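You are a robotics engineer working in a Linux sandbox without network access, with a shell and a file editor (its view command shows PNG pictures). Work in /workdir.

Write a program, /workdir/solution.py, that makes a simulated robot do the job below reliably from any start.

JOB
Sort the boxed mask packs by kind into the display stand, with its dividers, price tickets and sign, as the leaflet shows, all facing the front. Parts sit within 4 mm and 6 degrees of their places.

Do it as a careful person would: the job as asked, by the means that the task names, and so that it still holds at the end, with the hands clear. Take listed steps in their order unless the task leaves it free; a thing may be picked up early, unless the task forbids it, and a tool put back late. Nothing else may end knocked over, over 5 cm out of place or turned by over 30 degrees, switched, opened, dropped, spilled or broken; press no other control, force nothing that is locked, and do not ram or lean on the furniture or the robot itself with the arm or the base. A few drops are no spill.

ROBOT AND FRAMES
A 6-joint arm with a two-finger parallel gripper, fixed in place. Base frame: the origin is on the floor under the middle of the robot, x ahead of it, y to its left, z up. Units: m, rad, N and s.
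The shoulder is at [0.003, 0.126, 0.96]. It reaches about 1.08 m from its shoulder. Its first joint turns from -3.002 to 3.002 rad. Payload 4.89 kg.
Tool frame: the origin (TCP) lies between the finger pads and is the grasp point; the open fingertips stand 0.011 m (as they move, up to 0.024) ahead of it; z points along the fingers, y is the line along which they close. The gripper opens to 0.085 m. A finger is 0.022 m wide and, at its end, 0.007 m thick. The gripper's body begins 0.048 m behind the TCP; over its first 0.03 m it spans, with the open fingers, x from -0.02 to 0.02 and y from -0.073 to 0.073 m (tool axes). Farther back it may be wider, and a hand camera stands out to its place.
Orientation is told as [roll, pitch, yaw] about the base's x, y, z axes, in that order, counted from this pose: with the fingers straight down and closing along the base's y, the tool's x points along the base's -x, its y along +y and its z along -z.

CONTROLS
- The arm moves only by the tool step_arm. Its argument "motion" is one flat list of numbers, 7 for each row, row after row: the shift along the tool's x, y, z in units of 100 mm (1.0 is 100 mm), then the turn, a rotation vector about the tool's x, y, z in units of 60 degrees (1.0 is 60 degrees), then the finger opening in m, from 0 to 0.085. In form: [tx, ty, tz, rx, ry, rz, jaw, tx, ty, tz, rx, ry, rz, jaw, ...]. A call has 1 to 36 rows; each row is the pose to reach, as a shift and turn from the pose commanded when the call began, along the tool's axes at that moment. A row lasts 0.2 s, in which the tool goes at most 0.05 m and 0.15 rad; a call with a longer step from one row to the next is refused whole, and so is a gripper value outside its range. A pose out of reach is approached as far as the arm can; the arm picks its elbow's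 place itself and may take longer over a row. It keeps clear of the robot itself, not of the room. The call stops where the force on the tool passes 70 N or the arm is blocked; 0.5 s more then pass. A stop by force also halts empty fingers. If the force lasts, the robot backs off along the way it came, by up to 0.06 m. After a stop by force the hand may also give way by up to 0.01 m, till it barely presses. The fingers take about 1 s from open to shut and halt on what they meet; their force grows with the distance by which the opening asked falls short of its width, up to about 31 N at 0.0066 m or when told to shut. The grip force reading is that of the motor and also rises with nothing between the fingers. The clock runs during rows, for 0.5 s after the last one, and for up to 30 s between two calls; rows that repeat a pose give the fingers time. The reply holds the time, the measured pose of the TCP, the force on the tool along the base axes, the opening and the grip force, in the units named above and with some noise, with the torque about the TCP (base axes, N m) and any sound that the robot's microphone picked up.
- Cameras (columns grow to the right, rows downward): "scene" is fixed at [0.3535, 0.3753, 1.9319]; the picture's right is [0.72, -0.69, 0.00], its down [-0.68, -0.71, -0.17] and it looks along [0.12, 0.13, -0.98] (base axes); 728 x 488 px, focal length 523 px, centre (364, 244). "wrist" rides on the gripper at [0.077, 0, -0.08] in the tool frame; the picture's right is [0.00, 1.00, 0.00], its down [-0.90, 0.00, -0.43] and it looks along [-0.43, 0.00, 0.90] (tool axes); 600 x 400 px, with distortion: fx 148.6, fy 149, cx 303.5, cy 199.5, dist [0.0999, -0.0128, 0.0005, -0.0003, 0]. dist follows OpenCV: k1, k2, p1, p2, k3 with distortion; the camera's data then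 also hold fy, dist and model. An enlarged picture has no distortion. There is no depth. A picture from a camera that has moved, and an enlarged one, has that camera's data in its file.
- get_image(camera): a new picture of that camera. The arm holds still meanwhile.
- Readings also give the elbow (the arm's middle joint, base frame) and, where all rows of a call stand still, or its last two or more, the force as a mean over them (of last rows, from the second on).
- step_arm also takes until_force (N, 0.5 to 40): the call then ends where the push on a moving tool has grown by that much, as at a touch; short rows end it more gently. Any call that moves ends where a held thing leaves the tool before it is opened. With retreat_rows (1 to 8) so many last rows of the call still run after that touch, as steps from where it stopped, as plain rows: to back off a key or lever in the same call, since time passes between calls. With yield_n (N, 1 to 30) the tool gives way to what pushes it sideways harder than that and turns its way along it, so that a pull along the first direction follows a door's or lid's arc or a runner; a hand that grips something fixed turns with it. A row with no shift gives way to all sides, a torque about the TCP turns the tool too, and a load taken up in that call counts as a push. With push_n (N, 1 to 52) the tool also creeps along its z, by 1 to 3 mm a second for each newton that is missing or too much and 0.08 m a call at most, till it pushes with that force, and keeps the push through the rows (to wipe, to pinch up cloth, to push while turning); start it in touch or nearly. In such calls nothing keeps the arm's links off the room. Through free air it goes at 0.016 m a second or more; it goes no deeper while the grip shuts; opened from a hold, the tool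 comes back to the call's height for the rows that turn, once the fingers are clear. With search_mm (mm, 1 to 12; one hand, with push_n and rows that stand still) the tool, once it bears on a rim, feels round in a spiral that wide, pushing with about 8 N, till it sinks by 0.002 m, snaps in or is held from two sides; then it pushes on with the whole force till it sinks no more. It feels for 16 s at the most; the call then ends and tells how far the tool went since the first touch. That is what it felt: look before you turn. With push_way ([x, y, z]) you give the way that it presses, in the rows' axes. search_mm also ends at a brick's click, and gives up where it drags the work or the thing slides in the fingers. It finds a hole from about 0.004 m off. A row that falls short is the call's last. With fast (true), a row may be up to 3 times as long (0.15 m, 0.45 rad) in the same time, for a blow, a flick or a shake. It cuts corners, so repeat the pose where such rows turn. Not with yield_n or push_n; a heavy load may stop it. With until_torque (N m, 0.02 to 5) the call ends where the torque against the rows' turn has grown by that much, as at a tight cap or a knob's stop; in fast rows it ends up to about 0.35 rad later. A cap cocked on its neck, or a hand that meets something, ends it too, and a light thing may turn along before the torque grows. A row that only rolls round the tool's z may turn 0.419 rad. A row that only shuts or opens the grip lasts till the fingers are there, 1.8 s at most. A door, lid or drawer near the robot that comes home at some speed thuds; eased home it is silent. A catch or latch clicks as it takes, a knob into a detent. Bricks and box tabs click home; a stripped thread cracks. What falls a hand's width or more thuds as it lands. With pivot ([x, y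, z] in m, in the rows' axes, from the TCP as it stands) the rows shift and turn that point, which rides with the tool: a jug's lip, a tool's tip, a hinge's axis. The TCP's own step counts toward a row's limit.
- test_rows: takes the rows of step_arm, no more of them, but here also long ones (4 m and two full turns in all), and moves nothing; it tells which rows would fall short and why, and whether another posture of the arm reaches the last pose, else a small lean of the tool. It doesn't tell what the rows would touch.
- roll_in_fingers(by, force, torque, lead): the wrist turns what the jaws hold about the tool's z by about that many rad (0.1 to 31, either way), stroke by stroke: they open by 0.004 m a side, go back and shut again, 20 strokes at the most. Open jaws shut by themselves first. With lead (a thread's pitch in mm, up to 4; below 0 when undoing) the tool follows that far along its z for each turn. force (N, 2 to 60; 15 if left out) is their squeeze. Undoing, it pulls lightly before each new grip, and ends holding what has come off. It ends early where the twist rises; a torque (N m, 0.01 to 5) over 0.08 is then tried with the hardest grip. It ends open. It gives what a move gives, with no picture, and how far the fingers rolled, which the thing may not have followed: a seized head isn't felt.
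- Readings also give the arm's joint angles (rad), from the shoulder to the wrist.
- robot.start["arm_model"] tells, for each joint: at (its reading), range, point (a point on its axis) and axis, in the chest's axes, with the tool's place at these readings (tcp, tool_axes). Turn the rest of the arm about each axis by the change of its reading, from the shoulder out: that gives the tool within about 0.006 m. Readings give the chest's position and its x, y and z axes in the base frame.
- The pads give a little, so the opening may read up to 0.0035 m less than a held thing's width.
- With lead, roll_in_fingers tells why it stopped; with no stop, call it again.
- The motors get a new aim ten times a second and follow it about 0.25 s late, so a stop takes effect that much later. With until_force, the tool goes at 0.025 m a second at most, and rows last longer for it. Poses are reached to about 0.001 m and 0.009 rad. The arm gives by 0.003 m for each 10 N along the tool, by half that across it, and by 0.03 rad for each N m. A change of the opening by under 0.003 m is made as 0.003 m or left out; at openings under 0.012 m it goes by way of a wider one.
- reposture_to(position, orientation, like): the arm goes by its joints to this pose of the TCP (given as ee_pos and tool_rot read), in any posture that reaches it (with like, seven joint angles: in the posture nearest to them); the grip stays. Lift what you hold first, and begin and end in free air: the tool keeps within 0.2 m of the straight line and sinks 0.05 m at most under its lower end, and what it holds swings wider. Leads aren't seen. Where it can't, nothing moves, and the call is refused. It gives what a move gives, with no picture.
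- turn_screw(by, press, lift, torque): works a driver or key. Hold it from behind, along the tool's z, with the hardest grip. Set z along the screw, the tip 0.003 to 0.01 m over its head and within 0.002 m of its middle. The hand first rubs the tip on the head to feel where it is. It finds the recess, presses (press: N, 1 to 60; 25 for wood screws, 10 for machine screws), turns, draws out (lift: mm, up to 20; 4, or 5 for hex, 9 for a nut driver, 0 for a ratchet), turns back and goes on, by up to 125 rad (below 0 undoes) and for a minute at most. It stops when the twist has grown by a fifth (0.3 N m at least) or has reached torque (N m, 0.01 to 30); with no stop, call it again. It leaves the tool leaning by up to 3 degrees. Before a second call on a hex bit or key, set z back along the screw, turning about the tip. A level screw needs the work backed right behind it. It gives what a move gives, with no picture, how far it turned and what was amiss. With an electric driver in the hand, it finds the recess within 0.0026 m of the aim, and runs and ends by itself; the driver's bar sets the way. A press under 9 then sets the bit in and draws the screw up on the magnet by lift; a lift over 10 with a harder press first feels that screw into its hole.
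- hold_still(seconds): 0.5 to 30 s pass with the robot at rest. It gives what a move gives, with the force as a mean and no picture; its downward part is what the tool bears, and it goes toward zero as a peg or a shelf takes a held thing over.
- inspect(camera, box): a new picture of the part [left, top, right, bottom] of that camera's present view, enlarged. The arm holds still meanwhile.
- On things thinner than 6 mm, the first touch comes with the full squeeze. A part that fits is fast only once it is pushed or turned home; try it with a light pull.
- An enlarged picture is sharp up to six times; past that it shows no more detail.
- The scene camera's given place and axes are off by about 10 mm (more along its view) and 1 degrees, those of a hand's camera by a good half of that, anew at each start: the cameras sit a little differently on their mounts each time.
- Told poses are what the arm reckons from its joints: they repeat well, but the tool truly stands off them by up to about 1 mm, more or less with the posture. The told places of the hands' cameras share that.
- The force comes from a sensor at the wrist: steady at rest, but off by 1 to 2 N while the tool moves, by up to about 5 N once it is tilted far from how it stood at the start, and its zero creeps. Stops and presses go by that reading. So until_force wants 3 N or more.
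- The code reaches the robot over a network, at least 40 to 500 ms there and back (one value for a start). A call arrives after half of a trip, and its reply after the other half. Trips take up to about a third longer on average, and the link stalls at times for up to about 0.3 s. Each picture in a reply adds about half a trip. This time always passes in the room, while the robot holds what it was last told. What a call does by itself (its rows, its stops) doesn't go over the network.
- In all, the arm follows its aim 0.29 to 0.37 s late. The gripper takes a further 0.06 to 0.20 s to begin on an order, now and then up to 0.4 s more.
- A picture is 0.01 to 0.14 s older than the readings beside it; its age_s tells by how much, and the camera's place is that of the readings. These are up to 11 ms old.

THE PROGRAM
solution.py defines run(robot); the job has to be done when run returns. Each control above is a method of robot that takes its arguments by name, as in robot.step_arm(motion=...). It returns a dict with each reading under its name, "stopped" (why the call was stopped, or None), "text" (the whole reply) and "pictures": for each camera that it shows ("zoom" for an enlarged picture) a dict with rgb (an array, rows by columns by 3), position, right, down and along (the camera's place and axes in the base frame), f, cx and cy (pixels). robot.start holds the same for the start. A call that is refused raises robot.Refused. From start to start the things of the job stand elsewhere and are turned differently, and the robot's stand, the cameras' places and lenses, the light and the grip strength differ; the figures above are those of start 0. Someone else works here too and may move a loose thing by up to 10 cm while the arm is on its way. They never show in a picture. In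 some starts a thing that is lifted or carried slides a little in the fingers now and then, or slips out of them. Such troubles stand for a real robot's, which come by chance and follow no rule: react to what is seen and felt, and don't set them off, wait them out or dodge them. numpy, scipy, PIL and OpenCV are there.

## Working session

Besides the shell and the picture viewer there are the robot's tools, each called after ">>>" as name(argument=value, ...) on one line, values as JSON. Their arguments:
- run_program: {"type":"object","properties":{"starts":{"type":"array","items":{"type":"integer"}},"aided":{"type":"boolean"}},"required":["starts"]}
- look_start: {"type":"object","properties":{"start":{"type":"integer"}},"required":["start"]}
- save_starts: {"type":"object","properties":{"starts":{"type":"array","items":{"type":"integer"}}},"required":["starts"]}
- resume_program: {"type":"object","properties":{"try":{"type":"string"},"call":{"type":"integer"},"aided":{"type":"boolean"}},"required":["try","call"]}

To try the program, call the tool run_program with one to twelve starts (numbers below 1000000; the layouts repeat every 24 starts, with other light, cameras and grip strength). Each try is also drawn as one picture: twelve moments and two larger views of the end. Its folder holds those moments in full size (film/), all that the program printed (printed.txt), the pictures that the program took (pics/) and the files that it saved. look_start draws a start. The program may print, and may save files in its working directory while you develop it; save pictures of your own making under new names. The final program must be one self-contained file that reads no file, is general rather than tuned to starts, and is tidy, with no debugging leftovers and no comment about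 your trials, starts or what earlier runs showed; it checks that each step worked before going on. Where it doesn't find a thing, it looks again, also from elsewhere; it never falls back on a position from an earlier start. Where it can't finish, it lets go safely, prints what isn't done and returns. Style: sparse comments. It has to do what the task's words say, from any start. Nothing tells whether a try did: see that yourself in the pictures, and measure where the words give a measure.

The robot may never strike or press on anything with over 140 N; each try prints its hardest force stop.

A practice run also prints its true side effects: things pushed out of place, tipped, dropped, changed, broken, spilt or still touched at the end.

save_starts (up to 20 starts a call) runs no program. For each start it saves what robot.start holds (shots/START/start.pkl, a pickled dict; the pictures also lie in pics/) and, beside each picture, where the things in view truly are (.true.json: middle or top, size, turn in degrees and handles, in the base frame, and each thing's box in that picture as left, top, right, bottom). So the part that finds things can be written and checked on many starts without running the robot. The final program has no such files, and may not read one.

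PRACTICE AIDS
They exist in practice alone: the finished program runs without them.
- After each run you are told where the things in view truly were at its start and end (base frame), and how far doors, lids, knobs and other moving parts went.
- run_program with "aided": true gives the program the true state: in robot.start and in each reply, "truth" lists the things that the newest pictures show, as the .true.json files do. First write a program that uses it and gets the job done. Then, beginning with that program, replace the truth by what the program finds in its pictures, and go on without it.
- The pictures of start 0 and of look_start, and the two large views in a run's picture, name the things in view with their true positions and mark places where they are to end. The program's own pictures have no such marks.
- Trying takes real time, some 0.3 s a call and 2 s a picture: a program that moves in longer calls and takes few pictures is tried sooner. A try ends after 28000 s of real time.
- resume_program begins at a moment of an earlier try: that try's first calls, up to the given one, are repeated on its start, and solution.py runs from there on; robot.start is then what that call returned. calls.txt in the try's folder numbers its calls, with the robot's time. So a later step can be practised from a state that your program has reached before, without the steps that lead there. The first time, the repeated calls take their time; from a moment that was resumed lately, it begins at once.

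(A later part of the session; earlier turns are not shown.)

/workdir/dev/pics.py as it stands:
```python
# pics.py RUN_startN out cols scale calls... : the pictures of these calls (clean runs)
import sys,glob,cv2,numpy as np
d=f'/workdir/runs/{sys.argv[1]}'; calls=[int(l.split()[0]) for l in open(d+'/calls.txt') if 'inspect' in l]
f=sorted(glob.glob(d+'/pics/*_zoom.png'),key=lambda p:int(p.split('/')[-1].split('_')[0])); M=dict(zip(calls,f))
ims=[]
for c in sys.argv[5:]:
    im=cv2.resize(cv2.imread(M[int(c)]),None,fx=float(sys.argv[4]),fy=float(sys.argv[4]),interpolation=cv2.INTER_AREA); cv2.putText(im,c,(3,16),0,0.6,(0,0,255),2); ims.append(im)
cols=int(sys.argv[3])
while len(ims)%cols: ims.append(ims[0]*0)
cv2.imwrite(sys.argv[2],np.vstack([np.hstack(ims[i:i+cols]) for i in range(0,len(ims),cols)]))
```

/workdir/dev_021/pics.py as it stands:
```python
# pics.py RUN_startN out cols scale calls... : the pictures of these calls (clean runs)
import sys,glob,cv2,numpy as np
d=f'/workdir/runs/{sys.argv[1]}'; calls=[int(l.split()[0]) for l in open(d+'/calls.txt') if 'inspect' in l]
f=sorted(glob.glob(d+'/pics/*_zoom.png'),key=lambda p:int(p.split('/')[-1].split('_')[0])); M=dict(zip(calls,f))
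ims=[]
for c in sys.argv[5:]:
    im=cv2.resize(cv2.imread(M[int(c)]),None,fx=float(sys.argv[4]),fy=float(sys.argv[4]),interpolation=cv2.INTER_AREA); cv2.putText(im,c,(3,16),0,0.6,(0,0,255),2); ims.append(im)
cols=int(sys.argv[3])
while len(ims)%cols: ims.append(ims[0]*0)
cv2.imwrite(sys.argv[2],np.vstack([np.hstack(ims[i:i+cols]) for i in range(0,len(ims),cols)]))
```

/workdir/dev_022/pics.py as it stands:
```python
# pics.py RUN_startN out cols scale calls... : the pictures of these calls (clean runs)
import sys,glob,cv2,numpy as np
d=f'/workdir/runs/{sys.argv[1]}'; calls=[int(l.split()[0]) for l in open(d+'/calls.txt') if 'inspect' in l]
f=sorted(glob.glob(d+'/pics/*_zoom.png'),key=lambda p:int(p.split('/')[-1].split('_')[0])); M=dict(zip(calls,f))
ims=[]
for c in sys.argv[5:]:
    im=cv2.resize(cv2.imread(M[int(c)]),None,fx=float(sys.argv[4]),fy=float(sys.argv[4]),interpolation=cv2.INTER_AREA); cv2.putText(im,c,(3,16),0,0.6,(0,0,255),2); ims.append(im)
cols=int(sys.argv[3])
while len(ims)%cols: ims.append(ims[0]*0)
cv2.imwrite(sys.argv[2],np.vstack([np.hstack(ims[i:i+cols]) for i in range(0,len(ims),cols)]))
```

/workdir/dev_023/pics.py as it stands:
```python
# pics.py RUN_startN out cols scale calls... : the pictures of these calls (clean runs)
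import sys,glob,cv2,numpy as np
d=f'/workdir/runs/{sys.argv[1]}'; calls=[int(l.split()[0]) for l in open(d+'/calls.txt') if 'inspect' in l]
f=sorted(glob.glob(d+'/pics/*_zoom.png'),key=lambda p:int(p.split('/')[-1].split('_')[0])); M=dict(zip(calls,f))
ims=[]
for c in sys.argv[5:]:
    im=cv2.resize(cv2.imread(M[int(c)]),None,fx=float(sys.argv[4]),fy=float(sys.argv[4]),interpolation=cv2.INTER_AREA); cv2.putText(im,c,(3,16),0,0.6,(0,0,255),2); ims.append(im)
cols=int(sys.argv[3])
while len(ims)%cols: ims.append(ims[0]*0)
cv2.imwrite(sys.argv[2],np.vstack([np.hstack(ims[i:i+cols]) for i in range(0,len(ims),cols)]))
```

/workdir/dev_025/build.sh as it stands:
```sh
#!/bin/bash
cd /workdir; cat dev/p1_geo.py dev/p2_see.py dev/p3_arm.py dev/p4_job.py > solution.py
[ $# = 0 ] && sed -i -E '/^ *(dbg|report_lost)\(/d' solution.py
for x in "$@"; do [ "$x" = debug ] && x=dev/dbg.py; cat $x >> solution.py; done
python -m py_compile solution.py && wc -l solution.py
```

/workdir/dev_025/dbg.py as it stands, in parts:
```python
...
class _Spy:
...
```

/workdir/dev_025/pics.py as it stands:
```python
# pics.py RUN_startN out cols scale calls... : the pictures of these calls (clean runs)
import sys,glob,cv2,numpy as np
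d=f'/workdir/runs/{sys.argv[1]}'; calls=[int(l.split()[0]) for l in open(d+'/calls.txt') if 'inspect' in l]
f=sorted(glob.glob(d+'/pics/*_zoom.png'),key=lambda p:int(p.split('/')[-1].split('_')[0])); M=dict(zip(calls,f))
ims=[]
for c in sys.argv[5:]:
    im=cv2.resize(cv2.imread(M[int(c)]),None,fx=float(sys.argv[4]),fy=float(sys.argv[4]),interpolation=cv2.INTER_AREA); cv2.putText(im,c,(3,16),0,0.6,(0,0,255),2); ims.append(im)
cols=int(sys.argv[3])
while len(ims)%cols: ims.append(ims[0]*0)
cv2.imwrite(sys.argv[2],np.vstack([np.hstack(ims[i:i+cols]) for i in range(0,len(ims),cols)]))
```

```bash
cd /workdir && cat dev/p2_see.py | head -420
```

```text
# Seeing

# Log colour against the table's: brightness, red over green, blue over green.
PAINTS = {
    "table": (0, 0, 0), "stand": (-0.85, -0.11, 0.19), "rack": (-0.35, -0.02, 0.03),
    "wood": (-0.55, 0.27, -0.3), "divider": (-0.4, 0.08, -0.7), "sign": (-0.45, -0.3, 0.35),
    "cloth": (-0.88, 0.01, 0.03), "kids": (-0.35, -0.62, -0.18), "pale": (0.15, 0, 0.04),
    "pink": (-0.05, 0.55, 0.35),
}


def log_colour(rgb):
    r, g, b = np.moveaxis(np.log(np.asarray(rgb, np.float32) + 8), -1, 0)
    return np.stack([(r + g + b) / 3, r - g, b - g], -1)


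def camera_pose(picture):
    axes = np.stack([picture["right"], picture["down"], picture["along"]], 1)
    return pose(picture["position"], Rotation.from_matrix(axes).as_rotvec())


class View:
    """An undistorted picture, with the things that may hide something in it."""

    def __init__(self, picture, things, mount=np.eye(4)):
        self.rgb, self.things = picture["rgb"], things
        self.f, self.centre = picture["f"], np.array([picture["cx"], picture["cy"]]) - 0.5
        self.size = np.array(self.rgb.shape[1::-1])
        self.told = camera_pose(picture)
        self.T = self.told @ mount
        self.smooth = cv2.GaussianBlur(np.sqrt(self.rgb.astype(np.float32) + 4), (0, 0), 0.7)

    def project(self, points, T=np.eye(4)):
        p = apply(inv(self.T) @ T, points)
        return self.f * p[..., :2] / np.maximum(p[..., 2:], 1e-3) + self.centre

    def unhidden(self, points, things=None):
        free = np.ones(len(points), bool)
        for thing in self.things if things is None else things:
            back = inv(thing.T)
            free[free] = ~thing.shape.hides(apply(back, self.T[:3, 3]), apply(back, points[free]))
        return free

    def shows(self, points, things=None):
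        uv = self.project(points)
        seen = ((uv > 5) & (uv < self.size - 6)).all(1)
        seen[seen] = self.unhidden(points[seen], things)
        return seen

    def sample(self, image, uv):
        flat = uv.reshape(len(uv), -1, 2).astype(np.float32)
        values = cv2.remap(image, flat, None, cv2.INTER_LINEAR, borderMode=cv2.BORDER_REPLICATE)
        return values.reshape(uv.shape[:-1] + image.shape[2:])

    def blind(self):
        """The picture's border and what the gripper and its load cover."""
        mask = np.pad(np.zeros(self.size[::-1] - 2, np.uint8), 1, constant_values=1)
        for thing in self.things:
            for face in thing.shape.faces if (thing.parent or thing).name == "hand" else ():
                cv2.fillConvexPoly(mask, np.clip(self.project(face, thing.T), -5000, 5000).astype(np.int32), 1)
        return mask > 0

    def colours(self):
        colours = log_colour(cv2.GaussianBlur(self.rgb, (0, 0), 1))
        colours[self.blind] = np.median(colours[~self.blind], 0)
        return colours

    def edge_peaks(self, uv, normals, reach):
        """Offsets along the normals, and the strength of the edge that lies at each."""
        offsets = np.arange(-np.ceil(reach) - 1, np.ceil(reach) + 1.1, 0.5)
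        across = offsets[:, None, None] * normals[:, None, None]
        along = np.arange(-3, 4, 1.5)[:, None] * (normals[:, ::-1] * (1, -1))[:, None, None]
        strip = self.sample(self.smooth, uv[:, None, None] + across + along).mean(2)
        slope = norm(strip[:, 2:] - strip[:, :-2], axis=2)
        a, b, c = slope[:, :-2], slope[:, 1:-1], slope[:, 2:]
        peak = (b >= a) & (b > c) & (b > 0.2)
        exact = offsets[2:-2] + np.where(peak, 0.25 * (a - c) / np.minimum(a - 2 * b + c, -1e-6), 0)
        return exact, np.where(peak, b / (b + 0.5), 0)

    def nearest_edges(self, uv, normals, reach):
        offsets, strength = self.edge_peaks(uv, normals, reach)
        merit = strength * np.exp(-2 * (offsets / reach) ** 2)
        rows, best = np.arange(len(uv)), merit.argmax(1)
        return offsets[rows, best], strength[rows, best]


def likeness(colours, others, spread):
    off = (colours - np.float32(others)) / np.float32(spread)
    return 1 / (1 + np.einsum("...i,...i", off, off))


def paint_cost(colours, paint):
    """How unlike the paint the colours are, from 0 to 1."""
    spread = 0.113 + 0.424 * norm(PAINTS[paint][1:])
    return 1 - likeness(colours, PAINTS[paint], (0.354 if paint == "table" else 0.495, spread, spread))


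def paint_patches(view, group, count):
    """Points that show on the table beside a holder, on it and on its parts, in its frame."""
    rng, holder = np.random.default_rng(0), group[0]
    low, high = holder.shape.corners.min(0), holder.shape.corners.max(0)
    rim = np.c_[rng.uniform(low[:2] - 0.02, high[:2] + 0.02, (1500, 2)), np.zeros(1500)]
    rim = rim[((rim < low - 0.004) | (rim > high + 0.004))[:, :2].any(1)]
    patches = [("table", apply(holder.T, rim))]
    for thing in group:
        points = apply(thing.T, thing.shape.face_points)
        patches.append((thing.paint, points[points[:, 2] > TABLE + MM]))
    patches = [(paint, points[view.unhidden(points, group)]) for paint, points in patches]
    total = sum(len(points) ** 0.7 for _, points in patches)
    return [(paint, apply(inv(holder.T), rng.permutation(points)[:1 + int(count * len(points) ** 0.7 / total)]))
            for paint, points in patches if len(points)]


def colour_misfit(view, patches, places, yaw):
    total = 0
    for paint, points in patches:
        uv = view.project(places[:, None] + apply(spot(yaw=yaw), points))
        u, v = np.moveaxis(np.clip(uv + 0.5, 0, view.size - 1).astype(int), -1, 0)
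        colours, blind = view.colours[v, u], view.blind[v, u]
        if paint == "table":
            table = np.median(colours, 1, keepdims=True)
        off_table = paint_cost(colours - table, "table")
        costs = [off_table if paint == "table" else (paint_cost(colours - table, option) + 1 - off_table) / 2
                 for option in (KINDS if paint == "any" else [paint])]
        total += np.min([np.where(blind, 0.5, cost).sum(1) for cost in costs], 0)
    return total / sum(len(points) for _, points in patches)


def sweep_colours(view, group, radius, swing):
    """Shifts and turns a holder to where the picture's colours suit it best; gives the misfit."""
    holder = group[0]
    for step, turn, count in ((0.012, 6 * DEG, 160), (0.005, 2 * DEG, 500), (0.0015, 0.7 * DEG, 800)):
        patches = paint_patches(view, group, count)
        steps = np.arange(-round(radius / step), round(radius / step) + 1) * step
        places = holder.T[:3, 3] + [(x, y, 0) for x in steps for y in steps if np.hypot(x, y) < radius + step]
        found = []
        for yaw in yaw_of(holder.T) + np.arange(-round(swing / turn), round(swing / turn) + 1) * turn:
            misfit = colour_misfit(view, patches, places, yaw)
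            found.append((misfit.min(), yaw, *places[misfit.argmin()]))
        misfit, yaw, *place = min(found)
        holder.T = pose(place, (0, 0, yaw))
        radius, swing = 4 * step, 2 * turn
    return misfit


def wood_spots(view, centre):
    """The two places on the table round which most wood shows."""
    steps = np.arange(-0.7, 0.7, 0.004)
    grid = np.stack(np.meshgrid(centre[0] + steps, centre[1] + steps, [TABLE + 0.03]), -1)[:, :, 0]
    colours = view.sample(view.colours, view.project(grid))
    colours -= np.median(colours[100:-100, 100:-100], (0, 1))
    wood = (np.abs(colours[..., 1] - 0.3) < 0.11) & (np.abs(colours[..., 2] + 0.33) < 0.14)
    density = cv2.GaussianBlur(wood.astype(np.float32), (0, 0), 16)
    for _ in range(2):
        best = grid.reshape(-1, 3)[density.argmax()]
        density[norm(grid - best, axis=2) < 0.25] = 0
        yield best - (0, 0, 0.03)


def edge_probes(view, group, frame):
    """The group's edge points that show, in the given frame, and their normals in the picture."""
    points = np.concatenate([apply(t.T, t.shape.edge_points[0]) for t in group])
    directions = np.concatenate([t.shape.edge_points[1] @ t.T[:3, :3].T for t in group])
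    seen = view.shows(points)
    points, directions = points[seen], directions[seen]
    run = view.project(points + MM * directions) - view.project(points)
    length = norm(run, axis=1)
    keep = length > 0.2 * np.median(length) if len(length) else []
    return apply(inv(frame), points[keep]), (run[:, ::-1] * (1, -1) / length[:, None])[keep]


def edge_rates(view, frame, points, normals):
    """Pixels across each edge for a unit of each of the frame's six motions."""
    uv = view.project(points, frame)
    moved = [view.project(points, frame @ pose(d[:3], d[3:])) for d in 1e-5 * np.eye(6)]
    return uv, np.stack([((m - uv) * normals).sum(1) * 1e5 for m in moved], 1)


def best_step(probes, frame, sweep):
    """The motion on a grid that lays the most probes on edges."""
    chosen = []
    for view, points, normals in probes:
        uv, rates = edge_rates(view, frame, points, normals)
        share = (rates ** 2 / (rates ** 2).sum(0).clip(1e-9))[:, sweep > 0].sum(1) + 1e-9
        rows = np.random.default_rng(0).choice(len(uv), 300 // len(probes), p=share / share.sum())
        chosen.append((view, uv[rows], normals[rows], rates[rows]))
    rates = np.concatenate([rates for *_, rates in chosen])
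    counts = np.ceil(sweep * np.percentile(np.abs(rates), 90, axis=0) / 1.5)
    coarse = max(1, (np.prod(2 * counts + 1) / 1e5) ** (1 / (sweep > 0).sum()))
    counts = np.ceil(counts / coarse).astype(int)
    grid = np.array(list(itertools.product(*[np.arange(-n, n + 1) * s / max(n, 1) for n, s in zip(counts, sweep)])))
    reach = min(np.ceil((np.abs(rates) @ sweep).max()) + 2, 120)
    response = np.concatenate([view.edge_peaks(uv, normals, reach)[1] for view, uv, normals, _ in chosen])
    response = gaussian_filter1d(response, 2.2 * coarse, axis=1)
    middle, rows = response.shape[1] // 2, np.arange(len(rates))
    score = np.concatenate([
        response[rows, np.clip(2 * part @ rates.T + middle + 0.5, 0, 2 * middle).astype(int)].sum(1)
        for part in np.array_split(grid, len(grid) // 5000 + 1)])
    return grid[(score * (1 - 0.02 * ((grid / sweep.clip(1e-9)) ** 2).sum(1))).argmax()]


def align(views, group, sweep, slack, pivot=np.eye(4)):
    """Moves group[0] so that the group's edges lie on the pictures'; gives the share that do.

    sweep (how far to search) and slack (how far to trust the old pose) are in mm and degrees,
    along and about the axes of the pivot, a frame given in the thing's own.
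    """
    units = np.repeat((MM, DEG), 3)
    sweep, slack = units * sweep, units * slack
    thing, start, free = group[0], group[0].T @ pivot, slack > 0

    def showing():
        probes = [(view, *edge_probes(view, group, thing.T @ pivot)) for view in views]
        return [probe for probe in probes if len(probe[1]) >= 12]

    if not (probes := showing()):
        return 0.0
    step = best_step(probes, start, sweep)
    thing.T = start @ pose(step[:3], step[3:]) @ inv(pivot)
    if not (probes := showing()):
        return 0.0
    for reach in (4, 3, 2.5, 2, 2):
        found = []
        for view, points, normals in probes:
            uv, rates = edge_rates(view, thing.T @ pivot, points, normals)
            found.append((rates, *view.nearest_edges(uv, normals, reach)))
        rates, offsets, strength = map(np.concatenate, zip(*found))
        weighted = rates[:, free].T * strength / (1 + (3 * offsets / reach) ** 2)
        prior = slack[free] ** -2
        step[free] += np.linalg.solve(weighted @ rates[:, free] + np.diag(prior),
                                      weighted @ offsets - prior * step[free])
        thing.T = start @ pose(step[:3], step[3:]) @ inv(pivot)
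    weights = rates[:, sweep > 0] ** 2
    return float((((strength > 0) & (np.abs(offsets) < 1.5)) @ weights / weights.sum(0).clip(1e-9)).min())


def near_corners(part):
    """The upper and lower corner of a held part's narrow side on the camera's side."""
    corners = part.shape.corners
    end = corners[np.sign(part.local[0, 0]) * corners[:, 0] > corners[:, 0].max() - MM] * (1, 0, 1)
    return end[[end[:, 2].argmax(), end[:, 2].argmin()]]


def slid(held, down, turn):
    """The motion, in the tool's frame, of a held part that slides toward its foot and turns about the pads."""
    return turned_about(np.eye(4), (0, 0, 0.008), (0, turn, 0)) @ pose(-down * held[:3, 2])


def gauge_slide(views, part, held):
    """How far a part has slid and turned from where it was held, from its near corners against several backgrounds.

    Going outward from the fingers, the part is plain but for the crease at its upper corner, and ends in an edge.
    """
    hand, pixel = part.parent.T, 1 / views[0].f
    eye, corners = apply(inv(hand), views[0].T[:3, 3]), apply(held, near_corners(part))
    downs, turns = np.arange(-2, 28, 0.5) * MM, np.arange(-45, 45, 0.1) * DEG
    sunk = corners - downs[:, None, None] * held[:3, 2]
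    rays = np.stack([apply(slid(held, 0, turn), sunk) for turn in turns], 1) - eye
    creases, feet = np.moveaxis(np.arctan2(rays[..., 0], rays[..., 2]), -1, 0)
    ends, apart = np.maximum(creases, feet), feet - creases > 16 * pixel
    top, foot = np.arctan2((corners - eye)[:, 0], (corners - eye)[:, 2])
    angles = np.arange(top - 0.1, max(top, foot) + 0.35, pixel)
    share = np.clip((angles - top) / max(foot - top, 0.05), 0, 1)
    depth = 1 / np.interp(share, (0, 1), 1 / (corners[:, 2] - eye[2]))
    z = eye[2] + depth
    middle = np.stack([eye[0] + depth * np.tan(angles), np.interp(z, corners[:, 2], corners[:, 1]), z], 1)
    across = np.linspace(-0.4, 0.4, 21)[:, None] * (0, part.shape.corners[:, 1].max(), 0)
    scores = []
    for veer in np.linspace(-1.5, 1.5, 7):
        line = middle + (0.3 + 0.7 * share[:, None]) * (0, veer * MM, 0)
        strips = np.array([view.sample(view.rgb.astype(np.float32), view.project(line[:, None] + across, hand)).mean(1)
                           for view in views])
        slopes = gaussian_filter1d(strips, 1.5, axis=1, order=1)
        slopes = norm(slopes - median_filter(slopes, (1, 21, 1)), axis=2)
        strength = slopes ** 2 / (slopes ** 2 + max(4 * np.median(slopes), 2) ** 2)
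        peaks = np.where(slopes == maximum_filter1d(slopes, 7, axis=1), strength, 0)
        edge = 2.5 * gaussian_filter1d(peaks.mean(0) + peaks.max(0), 2)
        changing = np.ptp(np.log(strips.mean(2) + 8), axis=0)
        clutter = np.cumsum(np.clip(peaks.max(0) - 0.3, 0, 1) + 0.1 * np.clip(changing - 0.3, 0, 0.5))
        before, after = [np.interp(creases + aside * pixel, angles, clutter) for aside in (-7, 7)]
        crease = np.interp(creases, angles, edge, 0, 0) + after - before
        end = 2 * np.interp(ends, angles, edge, 0, 0) - np.interp(ends - 10 * pixel, angles, clutter)
        scores.append(end + apart * crease)
    rarity = np.log1p((downs[:, None] / 0.005) ** 2) + np.log1p((turns / (1.5 * DEG)) ** 2)
    score = np.max(scores, 0) - 0.12 * rarity
    down, turn = np.unravel_index(score.argmax(), score.shape)
    return slid(held, downs[down], turns[turn]), score.max()


def print_slide(first, view, held):
    """How a ticket has moved in the fingers since the first view, from its print; and how well the prints agree."""
    grid = np.stack(np.meshgrid(np.arange(-21, 22, 1.0), [-1.4], np.arange(13, 40, 1.5)), -1)[0]
    points = apply(held, grid * MM)

    def prints(view, motions):
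        grey = cv2.GaussianBlur(np.log(view.rgb.mean(2, dtype=np.float32) + 8), (0, 0), 2.5)
        uv = view.project(np.array([apply(motion, points) for motion in motions]), view.told @ inv(CAMERA))
        patches = view.sample(grey, uv)
        patches = (patches - patches.mean(1, keepdims=True)).reshape(len(uv), -1)
        return patches / np.hypot(norm(patches, axis=1, keepdims=True), 1)

    pattern, best = prints(first, [np.eye(4)])[0], np.array([0, 0.008, 0])
    for steps, counts in (((1.5, 1, 2), (2, 14, 15)), ((0.5, 0.5, 0.6), (4, 6, 6)), ((0.2, 0.2, 0.2), (3, 4, 4))):
        tries = best + np.multiply(steps, (MM, MM, DEG)) * list(itertools.product(*[range(-n, n + 1) for n in counts]))
        agreement = prints(view, [pose((x, 0, 0)) @ slid(held, down, turn) for x, down, turn in tries]) @ pattern
        best = tries[(agreement - 0.005 * (tries[:, 0] / MM) ** 2).argmax()]
    return pose((best[0], 0, 0)) @ slid(held, *best[1:]), agreement.max()


def sighting(view, group):
    """Where the edges of a holder, already aligned, lie in a picture."""
    points, normals = edge_probes(view, group, group[0].T)
    uv = view.project(points, group[0].T)
    offsets, strength = view.nearest_edges(uv, normals, 2)
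    found = strength > 0.3
    return view, group[0], points[found], normals[found], (uv + offsets[:, None] * normals)[found]


def calibrate(sightings):
    """The camera's error on its mount that, with the holders on the table, explains the sightings."""
    holders = list(dict.fromkeys(holder for _, holder, *_ in sightings))
    starts = [holder.T for holder in holders]

    def errors(q):
        for holder, start, (x, y, yaw) in zip(holders, starts, q[6:].reshape(-1, 3)):
            holder.T = start @ pose((x, y, 0), (0, 0, yaw))
        out = []
        for view, holder, points, normals, uv in sightings:
            view.T = view.told @ pose(q[:3], q[3:6])
            out.append(((view.project(points, holder.T) - uv) * normals).sum(1))
        return out

    q = least_squares(lambda q: np.concatenate([*errors(q), q[:6] / 0.004]), np.zeros(6 + 3 * len(holders)),
                      loss="soft_l1", f_scale=0.7, x_scale=MM).x
    return pose(q[:3], q[3:6]), [np.median(np.abs(error)) for error in errors(q)]


def face_patch(view, part, xs, ys, zs):
    """Colours on a grid of a part's points, given in mm; NaN where they are hidden."""
    grid = np.stack(np.meshgrid(xs, ys, zs), -1).reshape(-1, 3)
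    points = apply(part.T, grid * MM)
    colours = view.sample(view.rgb.astype(np.float32), view.project(points))
    colours[~view.shows(points)] = np.nan
    return colours.reshape(len(ys), len(xs), len(zs), 3)


def base_colour(view, part):
    """The colour of a pack's top, or of a thin part's upper face."""
    x, y, top = part.shape.corners.max(0) / MM
    xs, ys, zs = np.linspace(-0.8 * x, 0.8 * x, 30), np.linspace(-5, 5, 5), [top]
    if part.shape is not PACK:
        ys = [y * np.sign(apply(inv(part.T), view.T[:3, 3])[1])]
        zs = (70 if part.shape is DIVIDER else top) - np.arange(2, 30)
    colours = face_patch(view, part, xs, ys, zs).reshape(-1, 3)
    colours = colours[~np.isnan(colours[:, 0])]
    return log_colour(np.median(colours, 0) if len(colours) else (0, 0, 0))


def title_contrast(view, pack):
    """How much busier the side that faces the camera is at the title's height than in the blank above it."""
    side = np.sign(apply(inv(pack.T), view.T[:3, 3])[1])
    busy = []
    for top in (130, 120):
        face = face_patch(view, pack, np.arange(-37, 37, 0.5), [side * 8.8], top - np.arange(0, 7.5, 0.5))[0]
        rows = face.reshape(len(face), 3, 5, 3).mean(2)
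        detail = gaussian_filter1d(rows, 2, axis=0) - gaussian_filter1d(rows, 10, axis=0)
        busy.append(np.sqrt(np.mean(detail ** 2, (0, 2))))
    return np.nan_to_num(busy[1] / (busy[0].mean() + 0.2)).max()


def name_kinds(parts):
    """Deals the parts out evenly among the kinds, by their colours."""
    share, left = len(parts) // len(KINDS), list(parts)
    for kind, measure in (("kids", (0, -1, 0)), ("pink", (0, 1, 1)), ("cloth", (-1, 0, 0)), ("pale", (1, 0, 0))):
        left.sort(key=lambda part: part.colour @ measure)
        for _ in range(share):
            left.pop().paint = kind


def print_bands(view, ticket):
    """How busy the side of a ticket that faces the camera is at its foot, its middle and its head."""
    side = np.sign(apply(inv(ticket.T), view.T[:3, 3])[1])
    face = np.log(face_patch(view, ticket, np.arange(-19, 19, 0.5), [side * 1.4], np.arange(44))[0].mean(2) + 8)
    busy = np.std(gaussian_filter1d(face, 1.5, axis=0) - gaussian_filter1d(face, 14, axis=0), axis=0)
    return side, np.array([busy[5:9].mean(), busy[19:26].mean(), busy[35:39].mean()])


def read_ticket(views, ticket):
    """Turns a tumbled ticket's pose to agree with its print, a price with a title above it; tells whether it had to."""
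    before = ticket.local
    rays = [apply(inv(ticket.T), view.T[:3, 3]) - TICKET.middle for view in views]
    readings = [print_bands(view, ticket) for view, ray in zip(views, rays) if abs(ray[1]) > 0.2 * norm(ray)]
    readings = [reading for reading in readings if np.isfinite(reading[1][1])]
    if not (ticket.tumbled and readings):
        return False
    side, (foot, middle, head) = min(readings, key=lambda reading: np.isnan(reading[1]).sum())
    dbg("   print", side, np.round([foot, middle, head], 3))
    if (middle > 0.06) != (side < 0):
        ticket.local = ticket.local @ spot(yaw=np.pi)
    if middle > 0.06:
        ticket.tumbled = not (foot > 5 * head or head > 5 * foot)
        foot, head = np.nan_to_num([foot, head], nan=0.17 * middle)
        if foot > head:
            ticket.local = ticket.local @ UPSIDE_DOWN
    return ticket.local is not before


class Ground:
    """Heights of the things' tops round a place on the table."""

    def __init__(self, things, place):
        self.origin, heights = place[:2] - 0.5, np.full((500, 500), TABLE, np.float32)
        faces = [apply(thing.T, face) for thing in things for face in thing.shape.faces]
        for face in sorted(faces, key=lambda face: face[:, 2].max()):
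            cv2.fillConvexPoly(heights, self.cells(face).astype(np.int32), face[:, 2].max())
        self.heights = cv2.erode(heights, np.ones((3, 3)))
```

```bash
cd /workdir && cat > dev/x_short.py <<'E'

_g0 = _Spy.__getattr__
def _g1(s, name):
    if s.n > 75: raise KeyboardInterrupt
    return _g0(s, name)
_Spy.__getattr__ = _g1
E
dev/build.sh debug dev/x_short.py; cat dev/p3_arm.py; sed -n 284,353p dev/p4_job.py
```

```text
1600 solution.py


# Moving

DOWN = pose(turn=(0, np.pi, 0))
CAMERA = spot(77, 0, -79.4, 90 * DEG) @ pose(turn=(-0.445, 0, 0))
CLEAR = TABLE + 0.21
SPAN = 0.8145


class Trouble(Exception):
    """A step did not work."""


class Moved(Trouble):
    """A holder has been found anew."""


class Arm:
    def __init__(self, robot, stand):
        self.robot, self.stand, start = robot, stand, robot.start
        self.shoulder = np.add(start["chest position"], start["arm_model"]["point"][0])
        self.hand = Thing("hand", finger_shape(85), None)
        self.offset, self.jaw, self.top, self.berth = np.zeros(3), 0.085, CLEAR, 0.0
        self.note(start)

    def note(self, reply):
        turn = Rotation.from_euler("xyz", reply["tool_rot"]).as_rotvec()
        self.hand.T = pose(self.offset + reply["ee_pos"], turn) @ DOWN
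        self.width = reply["gripper_width"]
        self.hand.shape = finger_shape(round(self.width / MM))

    def wrist(self, position, axis):
        """The centres of the three wrist joints, from the hand inward."""
        last = position - 0.2417 * axis
        x, y, _ = last - self.shoulder
        bearing = np.arctan2(y, x) - np.arcsin(min(0.127 / np.hypot(x, y), 1))
        side = np.array([-np.sin(bearing), np.cos(bearing), 0])
        link = np.cross(axis, side)
        middle = last - 0.1 * link / norm(link)
        return np.array([last, middle, middle - 0.127 * side])

    def span(self, T):
        return norm(self.wrist(T[:3, 3], T[:3, 2])[2] - self.shoulder)

    def cramped(self, T):
        """Whether the wrist is so near the shoulder that the arm would meet the robot's body."""
        x, y, z = self.wrist(T[:3, 3], T[:3, 2])[2] - self.shoulder
        least = np.interp(z, (-0.25, -0.08, 0.15, 0.2, 0.3, 0.4), (0.34, 0.185, 0.185, 0.228, 0.272, 0.295))
        return np.hypot(x, y) < least + self.berth

    def roll(self, T):
        """The angle of the last joint."""
        last, middle, _ = self.wrist(T[:3, 3], T[:3, 2])
        return np.arctan2((last - middle) @ T[:3, 1], (middle - last) @ T[:3, 0])

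    def rolled(self, position, axis, roll):
        last, middle, _ = self.wrist(position, axis)
        link = (last - middle) / 0.1
        x = -np.cos(roll) * link - np.sin(roll) * np.cross(axis, link)
        return pose(position, Rotation.from_matrix(np.stack([x, np.cross(axis, x), axis], 1)).as_rotvec())

    def leaned(self, T, pivot):
        """The pose, leaned about the pivot toward the stand's front as far as the reach needs."""
        for lean in np.arange(0, 0.9, 0.005):
            leaning = turned_about(T, pivot, lean * self.stand.T[:3, 0])
            if self.span(leaning) <= SPAN:
                break
        return leaning

    def roomy(self, T):
        """The pose, shifted away from the robot as far as the arm needs."""
        while self.cramped(T) and norm(T[:2, 3]) < 0.7:
            T = pose(0.01 * T[:3, 3] * (1, 1, 0) / norm(T[:2, 3])) @ T
        return T

    def lowest(self, T, outline):
        """The lowest point of the hand, the wrist and an outline given in the tool's frame."""
        points = np.r_[apply(T, outline), apply(T, PALM.corners), self.wrist(T[:3, 3], T[:3, 2]) - (0, 0, 0.06)]
        return points[points[:, 2].argmin()]

    def shaft(self, T, outline, top=None):
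        """Poses from this one straight up, until everything is above the top."""
        foot = apply(T, outline)
        foot = foot[foot[:, 2] < foot[:, 2].min() + 0.01].mean(0)
        poses, height = [T], 0
        while (missing := (top or self.top) - self.lowest(poses[-1], outline)[2]) > 0.1 * MM:
            height += min(missing, 0.025)
            poses.append(self.leaned(raised(T, height), foot + (0, 0, height)))
        return poses

    def flight(self, goal, outline):
        """Poses to the goal that keep everything above the top and the last joint in its range."""
        up, down = self.shaft(self.hand.T, outline), self.shaft(goal, outline)[::-1]
        a, b, across = up[-1], down[0], []
        rolls = self.roll(a), self.roll(b)
        count = int(max(norm(b[:3, 3] - a[:3, 3]) / 0.04,
                        np.hypot(rolls[1] - rolls[0], norm(b[:3, 2] - a[:3, 2])) / 0.1)) + 1
        for share in np.arange(1, count) / count:
            T = self.roomy(a + share * (b - a))
            T = self.rolled(T[:3, 3], T[:3, 2] / norm(T[:3, 2]), np.interp(share, (0, 1), rolls))
            across.append(self.shaft(self.leaned(T, self.lowest(T, outline)), outline)[-1])
        return up[1:] + across + down

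    def clearance(self, T, opening, points):
        """How near the hand and wrist come to the points."""
        lowest = self.lowest(T, finger_shape(opening).corners)[2]
        if self.span(T) > SPAN or self.cramped(T) or abs(self.roll(T)) > 2.95 or lowest < TABLE:
            return -1.0
        points = points[points[:, 2] > lowest - 0.01]
        local = apply(inv(T), points)
        local = local[(np.abs(local[:, :2]) < (0.115, 0.085)).all(1)]
        wrist = min(norm(points - joint, axis=1).min(initial=1) for joint in self.wrist(T[:3, 3], T[:3, 2]))
        return min(finger_shape(opening).gap(local), PALM.gap(local) - 4 * MM, wrist - 0.075)

    def move(self, poses, stride=0.04, **stops):
        """Goes through the poses; tells whether it came to the last."""
        rows, last = [], self.hand.T
        for T in poses:
            step = twist(inv(last) @ T)
            count = int(max(norm(step[:3]) / stride, norm(step[3:]) / 0.13)) + 1
            rows += [last @ pose(*np.split(step * (i + 1) / count, 2)) for i in range(count)]
            last = T
        rows.append(last)
        while rows:
            steps = [twist(inv(self.hand.T) @ T) for T in rows[:36]]
            steps = list(itertools.takewhile(lambda step: norm(step[3:]) < 2.8, steps))
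            motion = [[*step[:3] * 10, *step[3:] / (60 * DEG), self.jaw] for step in steps]
            reply = self.robot.step_arm(motion=np.ravel(motion).tolist(), **stops)
            self.note(reply)
            short = norm(self.hand.T[:3, 3] - rows[len(steps) - 1][:3, 3]) > 0.005
            if short and "robot's body" in reply["text"]:
                self.berth += 0.015
            if reply["stopped"] or short and (stops or len(rows) == 1 or "out of reach" in reply["text"]):
                return False
            rows = rows[len(steps) - short:]
        return True

    def set_jaw(self, opening):
        self.jaw = float(opening)
        self.note(self.robot.step_arm(motion=[0, 0, 0, 0, 0, 0, self.jaw] * 2))

    def picture(self, points):
        """An enlarged picture from the hand's camera that holds these points."""
        lens = self.robot.start["pictures"]["wrist"]
        p = apply(inv(self.hand.T @ CAMERA), points)
        xy = np.clip(p[:, :2] / np.maximum(p[:, 2:], 0.01), (-1.3, -1.1), (1.3, 1.1))
        r2 = (xy ** 2).sum(1, keepdims=True)
        uv = lens["f"] * xy * (1 + lens["dist"][0] * r2 + lens["dist"][1] * r2 ** 2) + (lens["cx"], lens["cy"])
        size = np.array(lens["rgb"].shape[1::-1])
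        half = size / 2 * np.clip(1.12 * (np.ptp(uv, axis=0) / size).max(), 1 / 6, 0.8)
        middle = np.clip((uv.min(0) + uv.max(0)) / 2, half, size - half)
        box = np.r_[middle - half, middle + half].round().astype(int).tolist()
        picture = self.robot.inspect(camera="wrist", box=box)["pictures"]["zoom"]
        # The camera's place, not the joints' reckoning, is what all that is seen is measured from.
        told = camera_pose(picture) @ inv(CAMERA)
        self.offset += told[:3, 3] - self.hand.T[:3, 3]
        self.hand.T = told
        return picture
            raise Trouble(f"a {part.name} is not to be seen")
        del self.missing[part]
        self.just_found.add(part)
        if part.shape is TICKET and part.parent is None:
            part.tumbled, part.local = True, part.local @ UPSIDE_DOWN if part.T[2, 2] < 0 else part.local
            read_ticket(views, part)

    # Planning

    def opening(self, part, holder):
        return held_width(part) + (RELEASE if holder is self.stand and part is not self.sign else APPROACH)

    def has_room(self, part, T, grasp, opening):
        """Whether the hand can bring the part to this pose, or fetch it from there, and leave."""
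        arm, others = self.arm, self.obstacles(part)
        others = others[norm(others[:, :2] - T[:2, 3], axis=1) < 0.45]
        if arm.clearance(T @ grasp, opening, others) < 2 * MM:
            return False
        fingers = finger_shape(opening).corners
        for above in arm.shaft(T @ grasp, np.r_[fingers, apply(inv(grasp), part.shape.corners)]):
            carried = above @ inv(grasp)
            if arm.clearance(above, opening, others) < 2 * MM:
                return False
            leans = carried[:3, 2] @ T[:3, 2] < 0.9999 and carried[2, 3] > T[2, 3] + 0.01
            if leans and part.shape.gap(apply(inv(carried), others)) < 1.2 * MM:
                return False
        everything = np.r_[others, apply(T, part.shape.points)] if upright(T) else others
        return all(arm.clearance(above, opening, everything) > 1.5 * MM for above in arm.shaft(T @ grasp, fingers))

    def entries(self, part, seat):
        """Where a part may be let go so that it ends on its seat; a sign beyond the upright reach leans in the post."""
        yield self.stand, raised(seat, 0.004 * (part.shape is TICKET))
        for lean in (4, 6, 8, 10, 12) if part is self.sign else ():
            yield self.stand, seat @ spot(z=23) @ pose(turn=(lean * DEG, 0, 0)) @ spot(z=-7)

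    def spare_seats(self, part):
        """Free places where a part can be set down to be taken another way."""
        slots = [self.slots[other] for other in self.parts if other.shape is part.shape]
        if part.shape is PACK:
            slots.append((self.rack, spot(0, 0, 24.8)))
        seats = [(holder, place @ spot(yaw=yaw)) for holder, place in slots for yaw in (0, np.pi)]
        if part.shape is TICKET:
            ways = [pose(turn=(side * 90 * DEG, 0, 0)) @ spot(z=-28) @ way for way in EITHER_WAY for side in (1, -1)]
            seats += [(tray, spot(0, y, 43.4, yaw) @ way)
                      for tray in self.trays for y in (-21.5, 64.5) for yaw in (0, np.pi) for way in ways]
        others = self.obstacles(part, *self.holders)
        return [(holder, place) for holder, place in seats
                if part.shape.gap(apply(inv(holder.T @ place), others)) > 0.005
                and np.abs(apply(holder.T @ place, part.shape.corners) - part.corners).max() > 0.01]

    def next_move(self, part, seat, stops):
        """The place to take a part to next, and the grasp: its seat, or a spare one if no grasp suits both ends."""
        goals, options = list(self.entries(part, seat)), grasps(part)
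        places = [(part.parent, part.local), *goals, *(self.spare_seats(part) if stops else ())]

        @functools.cache
        def room(index, option):
            holder, place = places[index]
            T = place if holder is None else level(holder.T) @ place
            return self.has_room(part, T, options[option], self.opening(part, holder))

        def link(a, b):
            return next((i for i in range(len(options)) if room(b, i) and room(a, i)), None)

        targets = range(1, len(goals) + 1)
        for _ in range(stops + 1):
            for index in targets:
                if (option := link(0, index)) is not None:
                    return *places[index], options[option]
            targets = [a for a in range(len(goals) + 1, len(places)) if any(link(a, b) is not None for b in targets)]
```

>>> run_program(starts=[218], aided=true)

```text
start 218: the program did not end by itself; ended at 192 s after 76 calls; force stops 0; side effects: md cloth1 is still touched; picture: runs/031_start218/film.png
truly, at the start (base frame, m): mask display stand middle [0.382, 0.68, 0.835], turned -42.0 degrees; lane divider middle [0.168, 0.637, 0.803], turned -138.0 degrees; lane divider middle [0.248, 0.547, 0.803], turned -138.0 degrees; lane divider middle [0.328, 0.458, 0.803], turned -138.0 degrees; black price ticket middle [0.25, 0.489, 0.769], turned -48.0 degrees; green price ticket middle [0.129, 0.622, 0.769], turned -48.0 degrees; white price ticket middle [0.31, 0.422, 0.769], turned -48.0 degrees; pink price ticket middle [0.19, 0.556, 0.769], turned -48.0 degrees; mask sign middle [0.276, 0.573, 0.791], turned -48.0 degrees; boxed kids mask pack middle [0.058, 0.776, 0.811], turned -36.0 degrees; boxed cloth mask pack middle [0.083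, 0.811, 0.811], turned -36.0 degrees; boxed pale mask pack middle [0.108, 0.846, 0.811], turned -36.0 degrees; boxed cloth mask pack middle [0.133, 0.881, 0.811], turned 144.0 degrees; boxed kids mask pack middle [0.158, 0.916, 0.811], turned -36.0 degrees; boxed cloth mask pack middle [0.184, 0.951, 0.811], turned -36.0 degrees; boxed pink mask pack middle [0.492, 0.363, 0.811], turned -44.0 degrees
truly, at the end (base frame, m): mask display stand middle [0.382, 0.68, 0.835], turned -42.0 degrees; lane divider middle [0.306, 0.75, 0.804], turned -42.0 degrees; lane divider middle [0.383, 0.683, 0.804], turned -42.0 degrees; lane divider middle [0.459, 0.614, 0.804], turned -42.0 degrees; black price ticket middle [0.25, 0.489, 0.769], turned -48.0 degrees; green price ticket middle [0.13, 0.623, 0.769], turned -48.0 degrees; white price ticket middle [0.31, 0.422, 0.769], turned -48.0 degrees; pink price ticket middle [0.19, 0.556, 0.769], turned -48.0 degrees; mask sign middle [0.276, 0.573, 0.791], turned -48.0 degrees; boxed kids mask pack middle [0.058, 0.776, 0.811], turned -36.0 degrees; boxed cloth mask pack middle [0.083, 0.811, 0.811], turned -36.0 degrees; boxed pale mask pack middle [0.108, 0.846, 0.811], turned -36.0 degrees; boxed cloth mask pack middle [0.245, 0.758, 1.018], turned -42.0 degrees; boxed kids mask pack middle [0.158, 0.916, 0.811], turned -36.0 degrees; boxed cloth mask pack middle [0.184, 0.951, 0.811], turned -36.0 degrees; boxed pink mask pack middle [0.492, 0.363, 0.811], turned -44.0 degrees
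Traceback (most recent call last):
  File "solution.py", line 1584, in run
    try: _run(spy)
         ~~~~^^^^^
  File "solution.py", line 1508, in run
    job.fill(step)
    ~~~~~~~~^^^^^^
  File "solution.py", line 1494, in fill
    self.attempt(part)
    ~~~~~~~~~~~~^^^^^^
  File "solution.py", line 1478, in attempt
    if self.transfer(part, self.seats[part]):
       ~~~~~~~~~~~~~^^^^^^^^^^^^^^^^^^^^^^^^
  File "solution.py", line 1442, in transfer
    self.put(part, holder, place, seat)
    ~~~~~~~~^^^^^^^^^^^^^^^^^^^^^^^^^^^
  File "solution.py", line 1389, in put
    self.track(holder, [self.look(padded((holder.T @ place)[None, :3, 3], 0.12))])
                        ~~~~~~~~~^^^^^^^^^^^^^^^^^^^^^^^^^^^^^^^^^^^^^^^^^^^^^^^
  File "solution.py", line 1030, in look
    return View(self.arm.picture(points), self.things, self.mount)
                ~~~~~~~~~~~~~~~~^^^^^^^^
  File "solution.py", line 878, in picture
    picture = self.robot.inspect(camera="wrist", box=box)["pictures"]["zoom"]
              ^^^^^^^^^^^^^^^^^^
  File "solution.py", line 1598, in _g1
    if s.n > 75: raise KeyboardInterrupt
                 ^^^^^^^^^^^^^^^^^^^^^^^
KeyboardInterrupt
```

```bash
cd /workdir && head -70 runs/031_start218/dbg.txt; ls runs/030_start218/pics | head -20; cat runs/030_start218/pics/$(ls runs/030_start218/pics | grep zoom.json | head -1); ls shots | head -40; cat dev/ov.py
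```

```text
   [v1 sweep_colours stand1 f=670] 0.21 d=41.0 116.8 0.0 0.0 0.0 -14.6 TRUE-EST -11.8 -24.8 0.0 0.2 tilt 0/0.0
   [v1 sweep_colours rack2 f=670] 0.24 d=-21.9 -61.7 0.0 0.0 0.0 -21.3
   [v1 sweep_colours tray3 f=670] 0.28 d=-24.4 75.8 0.0 0.0 0.0 -8.0
   [v1 sweep_colours tray4 f=670] 0.29 d=57.5 74.6 0.0 0.0 0.0 -18.0
scene [0.21 0.24 0.28 0.29]
   [v2 sweep_colours tray4 f=332] 0.27 d=-10.8 -18.1 0.0 0.0 0.0 1.4
   [v3 sweep_colours tray4 f=440] 0.26 d=-3.6 -1.4 0.0 0.0 0.0 0.7
   [v3 align tray4 f=440] 0.97 d=-1.3 -0.6 1.1 0.2 0.9 -0.2
   [v3 align tray4 f=440] 0.97 d=-0.0 0.0 -0.0 0.0 0.0 0.0
   [v4 sweep_colours stand1 f=218] 0.23 d=-11.8 -24.9 0.0 0.0 0.0 0.0 TRUE-EST 0.0 0.1 0.0 0.2 tilt 0/0.0
   [v5 sweep_colours stand1 f=262] 0.23 d=-1.1 -1.0 0.0 0.0 0.0 0.7 TRUE-EST 1.1 1.1 0.0 -0.5 tilt 0/0.0
   [v5 align stand1 f=262] 0.90 d=-0.0 0.3 0.6 -0.1 -0.0 -0.4 TRUE-EST 1.2 0.6 -0.6 -0.1 tilt 0/0.1
   [v5 align stand1 f=262] 0.91 d=-0.0 -0.0 0.1 0.0 -0.0 -0.0 TRUE-EST 1.2 0.7 -0.7 -0.1 tilt 0/0.1
   [v6 sweep_colours stand1 f=393] 0.22 d=6.8 -5.3 0.0 0.0 0.0 0.0 TRUE-EST -4.7 0.2 0.0 -0.0 tilt 0/0.0
   [v6 align stand1 f=393] 0.96 d=0.1 0.4 0.0 0.2 0.0 -0.0 TRUE-EST -4.8 0.1 -0.0 0.0 tilt 0/0.2
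   [v6 align stand1 f=393] 0.96 d=0.0 0.0 -0.0 0.0 -0.0 -0.0 TRUE-EST -4.8 0.1 -0.0 0.0 tilt 0/0.2
   [v7 sweep_colours rack2 f=317] 0.25 d=-6.0 -25.9 0.0 0.0 0.0 0.6
   [v8 sweep_colours rack2 f=422] 0.26 d=2.1 0.1 0.0 0.0 0.0 0.0
   [v8 align rack2 f=422] 0.92 d=0.1 -0.2 -0.3 0.2 -0.1 0.0
   [v8 align rack2 f=422] 0.93 d=0.0 0.0 -0.0 0.0 0.0 0.0
   [v9 sweep_colours stand1 f=262] 0.24 d=-3.1 1.2 0.0 0.0 0.0 -0.0 TRUE-EST 4.4 -0.4 0.0 -0.0 tilt 0/0.0
   [v9 align stand1 f=262] 0.92 d=2.5 -1.4 0.4 -0.0 0.1 -0.0 TRUE-EST 1.8 0.9 -0.4 -0.0 tilt 0/0.1
   [v9 align stand1 f=262] 0.92 d=0.0 0.0 0.0 0.0 0.0 0.0 TRUE-EST 1.8 0.9 -0.4 -0.0 tilt 0/0.1
   [v10 sweep_colours tray3 f=335] 0.29 d=-11.2 -29.0 0.0 0.0 0.0 -0.7
   [v11 sweep_colours tray3 f=440] 0.26 d=0.0 -0.0 0.0 0.0 0.0 0.0
   [v11 align tray3 f=440] 0.99 d=0.0 -0.4 -0.6 -0.0 -0.0 0.1
   [v11 align tray3 f=440] 0.99 d=0.0 -0.0 0.0 -0.0 -0.0 -0.0
mount [  1.5  -0.5   0.8   2.5 -19.4   4. ] error [0.27 0.32 0.31 0.38 0.32 0.3 ]
[('kids', 8.1), ('cloth', 12.3), ('pale', 6.8), ('cloth', 0.9), ('kids', 15.7), ('cloth', 21.0), ('pink', 12.0), ('pale', 0.9), ('kids', 15.1), ('pink', 6.4), ('pale', 9.2), ('pink', 6.9)]
['kids', 'pink', 'cloth', 'pale']
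=== divider divider stand [-102.    3.    8.] grasp [ 0.  0. -1.] -1.0
   [v12 align rack2 f=251] 0.94 d=-0.9 0.1 0.3 -0.0 0.1 0.1
grip 0.003
glance [ 1.5 -0.5] 2.9  TRUE-EST 1.2 -0.6 -0.7 0.2 tilt 0/0.2
   [v14 align stand1 f=370] 0.85 d=-0.5 -1.3 0.3 -0.0 -0.1 -0.0 TRUE-EST 1.9 2.2 -0.3 0.3 tilt 0/0.1
   mouth -12
seated [-1.1  0.4  0.6  0.4  0.2  0.1]  TRUE-EST 1.3 -1.4 -0.2 0.2 tilt 0/0.4
   [v15 align stand1 f=346] 0.95 d=-0.2 0.4 0.4 0.0 -0.2 0.0 TRUE-EST 2.2 1.9 -0.4 0.3 tilt 0/0.2
   [v15 align divider5 f=346] 1.00 d=-0.9 0.3 -0.3 0.0 0.1 -0.4 TRUE-EST 0.3 -1.2 -0.2 0.8 tilt 0/0.1
   colour divider divider 0.73
   off [-0.8  0.3 -0.3  0.   0.1 -0.4]
   off [-0.8  0.3 -0.3  0.   0.1 -0.4]
=== divider divider stand [0. 3. 8.] grasp [ 0.  0. -1.] -1.0
   [v16 align rack2 f=201] 0.87 d=0.2 1.2 -0.2 -0.0 0.1 -0.0
grip 0.003
glance [ 1.  -0.3] 2.9  TRUE-EST 0.6 -0.7 0.3 0.2 tilt 0/0.1
   [v18 align stand1 f=368] 0.85 d=0.0 0.9 0.2 0.0 -0.1 -0.0 TRUE-EST 2.1 1.0 -0.2 0.4 tilt 0/0.1
   mouth -12
seated [ 0.1  0.1  0.2 -0.   0.   0.2]  TRUE-EST 0.7 -0.8 0.1 0.2 tilt 0/0.1
   [v19 align stand1 f=340] 0.96 d=-0.2 0.3 0.2 0.0 -0.1 0.0 TRUE-EST 2.2 0.7 -0.2 0.4 tilt 0/0.1
   [v19 align divider6 f=340] 0.82 d=0.1 0.2 0.5 0.1 -0.1 -0.2 TRUE-EST 0.5 -1.0 -1.2 0.6 tilt 0/0.1
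   colour divider divider 0.71
   off [ 0.   0.1  0.5  0.1 -0.1 -0.2]
   off [ 0.   0.1  0.5  0.1 -0.1 -0.2]
=== divider divider stand [102.   3.   8.] grasp [ 0.  0. -1.] -1.0
   [v20 align rack2 f=239] 0.89 d=-0.5 0.9 -0.1 -0.0 -0.1 0.0
grip 0.003
glance [-0.  -0.1] 2.9  TRUE-EST 1.5 -0.9 -0.7 0.4 tilt 0/0.1
   [v22 align stand1 f=364] 0.85 d=-0.3 0.4 0.3 0.0 0.0 0.0 TRUE-EST 2.3 0.2 -0.3 0.3 tilt 0/0.0
   mouth -12
seated [-0.6  0.2  0.2 -0.   0.3  0.3]  TRUE-EST 1.3 -1.2 0.0 -0.0 tilt 0/0.3
   [v23 align stand1 f=340] 0.96 d=0.1 0.6 0.1 -0.0 -0.1 -0.0 TRUE-EST 2.3 -0.4 -0.1 0.3 tilt 0/0.1
   [v23 align divider7 f=340] 1.00 d=-0.3 0.1 -0.2 0.0 -0.4 -0.2 TRUE-EST 0.4 -1.6 -0.5 0.6 tilt 0/0.4
   colour divider divider 0.74
   off [-0.7  0.1 -0.2  0.  -0.4 -0.2]
   off [-0.7  0.1 -0.2  0.  -0.4 -0.2]
=== pack cloth stand [-153.  -35.    8.] grasp [ 0.  0. -1.] -1.0
   [v24 align tray3 f=263] 0.98 d=-0.7 0.1 -0.2 0.0 0.1 -0.0
   [v24 align pack11 f=263] 0.86 d=-0.1 0.0 0.0 0.1 -0.1 0.0 TRUE-EST -0.1 -0.6 -0.3 0.2 tilt 0/0.2
grip 0.0178
000_scene.json
000_scene.png
000_wrist.json
000_wrist.png
003_scene.json
003_scene.png
006_zoom.json
006_zoom.png
008_zoom.json
008_zoom.png
011_zoom.json
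011_zoom.png
013_zoom.json
013_zoom.png
016_zoom.json
016_zoom.png
018_zoom.json
018_zoom.png
021_zoom.json
021_zoom.png
{"position": [0.4414, 0.3102, 1.1385], "right": [-0.7039, 0.7102, -0.0071], "down": [0.6383, 0.6371, 0.4321], "along": [0.3114, 0.2997, -0.9018], "f": 331.7, "cx": 298.8, "cy": 180.8, "age_s": 0.112}0
1
10
11
12
13
14
15
16
17
18
19
2
20
21
22
23
3
4
5
6
7
8
9
# ov.py RUNDIR out cols scale view... : overlays of the state after the last fit of each view (vNb = before fits)
import sys,pickle,os
exec(''.join(open(f'/workdir/dev/{p}.py').read() for p in ('p1_geo','p2_see','p3_arm')))
SH=dict(STAND=STAND,RACK=RACK,TRAY=TRAY,PACK=PACK,DIVIDER=DIVIDER,TICKET=TICKET,SIGN=SIGN,PALM=PALM)
def records(run):
    import glob
    f=open(glob.glob(f'/workdir/runs/{run}*/log.pkl')[0] if '/' not in run else run+'/log.pkl','rb')
    while True:
        try: yield pickle.load(f)
        except EOFError: return
def restore(snap):
    th=[Thing(n,SH[s] if s in SH else finger_shape(s),p,None,l) for n,s,p,_,l in snap]
    for t,r in zip(th,snap): t.parent=None if r[3] is None else th[r[3]]
    return th
def mkview(rec,snap=None):
    pic=dict(rec[2]); pic['rgb']=cv2.imdecode(np.frombuffer(rec[3],np.uint8),1)
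    th=restore(snap or rec[5]); return View(pic,th,rec[4]),th
def overlay(view,things,sc=1,g=0.7):
    im=cv2.resize((255*(view.rgb[:,:,::-1]/255.)**g).astype(np.uint8),None,fx=sc,fy=sc,interpolation=cv2.INTER_CUBIC if sc>=1 else cv2.INTER_AREA)
    for t in things:
        P,N=edge_probes(view,[t],np.eye(4))
        if len(P):
            for u in view.project(P): cv2.circle(im,tuple((((u+.5)*sc-.5)*16).astype(int)),8,(0,0,255) if t.paint is None else (0,255,0) if t.parent is None else (255,255,0),-1,cv2.LINE_AA,4)
    return im
def sheet(out,ims,cols):
    H=max(i.shape[0] for i in ims); W=max(i.shape[1] for i in ims)
    ims=[np.pad(i,((0,H-i.shape[0]),(0,W-i.shape[1]),(0,0))) for i in ims]
    while len(ims)%cols: ims.append(ims[0]*0)
    cv2.imwrite(out,np.vstack([np.hstack(ims[i:i+cols]) for i in range(0,len(ims),cols)]))
if __name__=='__main__':
    run,out,cols,sc=sys.argv[1],sys.argv[2],int(sys.argv[3]),float(sys.argv[4]); V={}; A={}
    for r in records(run):
        if r[0]=='view': V[r[1]]=r
        elif r[0]!='call': A[r[1]]=r[-1]
    ims=[]
    for a in sys.argv[5:]:
        n=int(a.rstrip('br')); v,th=mkview(V[n],None if a.endswith('b') else A.get(n))
        im=overlay(v,[] if a.endswith('r') else th,sc); cv2.putText(im,a,(3,16),0,0.6,(0,0,255),2); ims.append(im)
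    sheet(out,ims,cols)
```

```bash
cd /workdir && python dev/pics.py 030_start218 tmp/a.png 4 0.6 4 6 8 10 12 14 16 18 20 22 24 29 31 33 35 36
```

```text
(no output)
```

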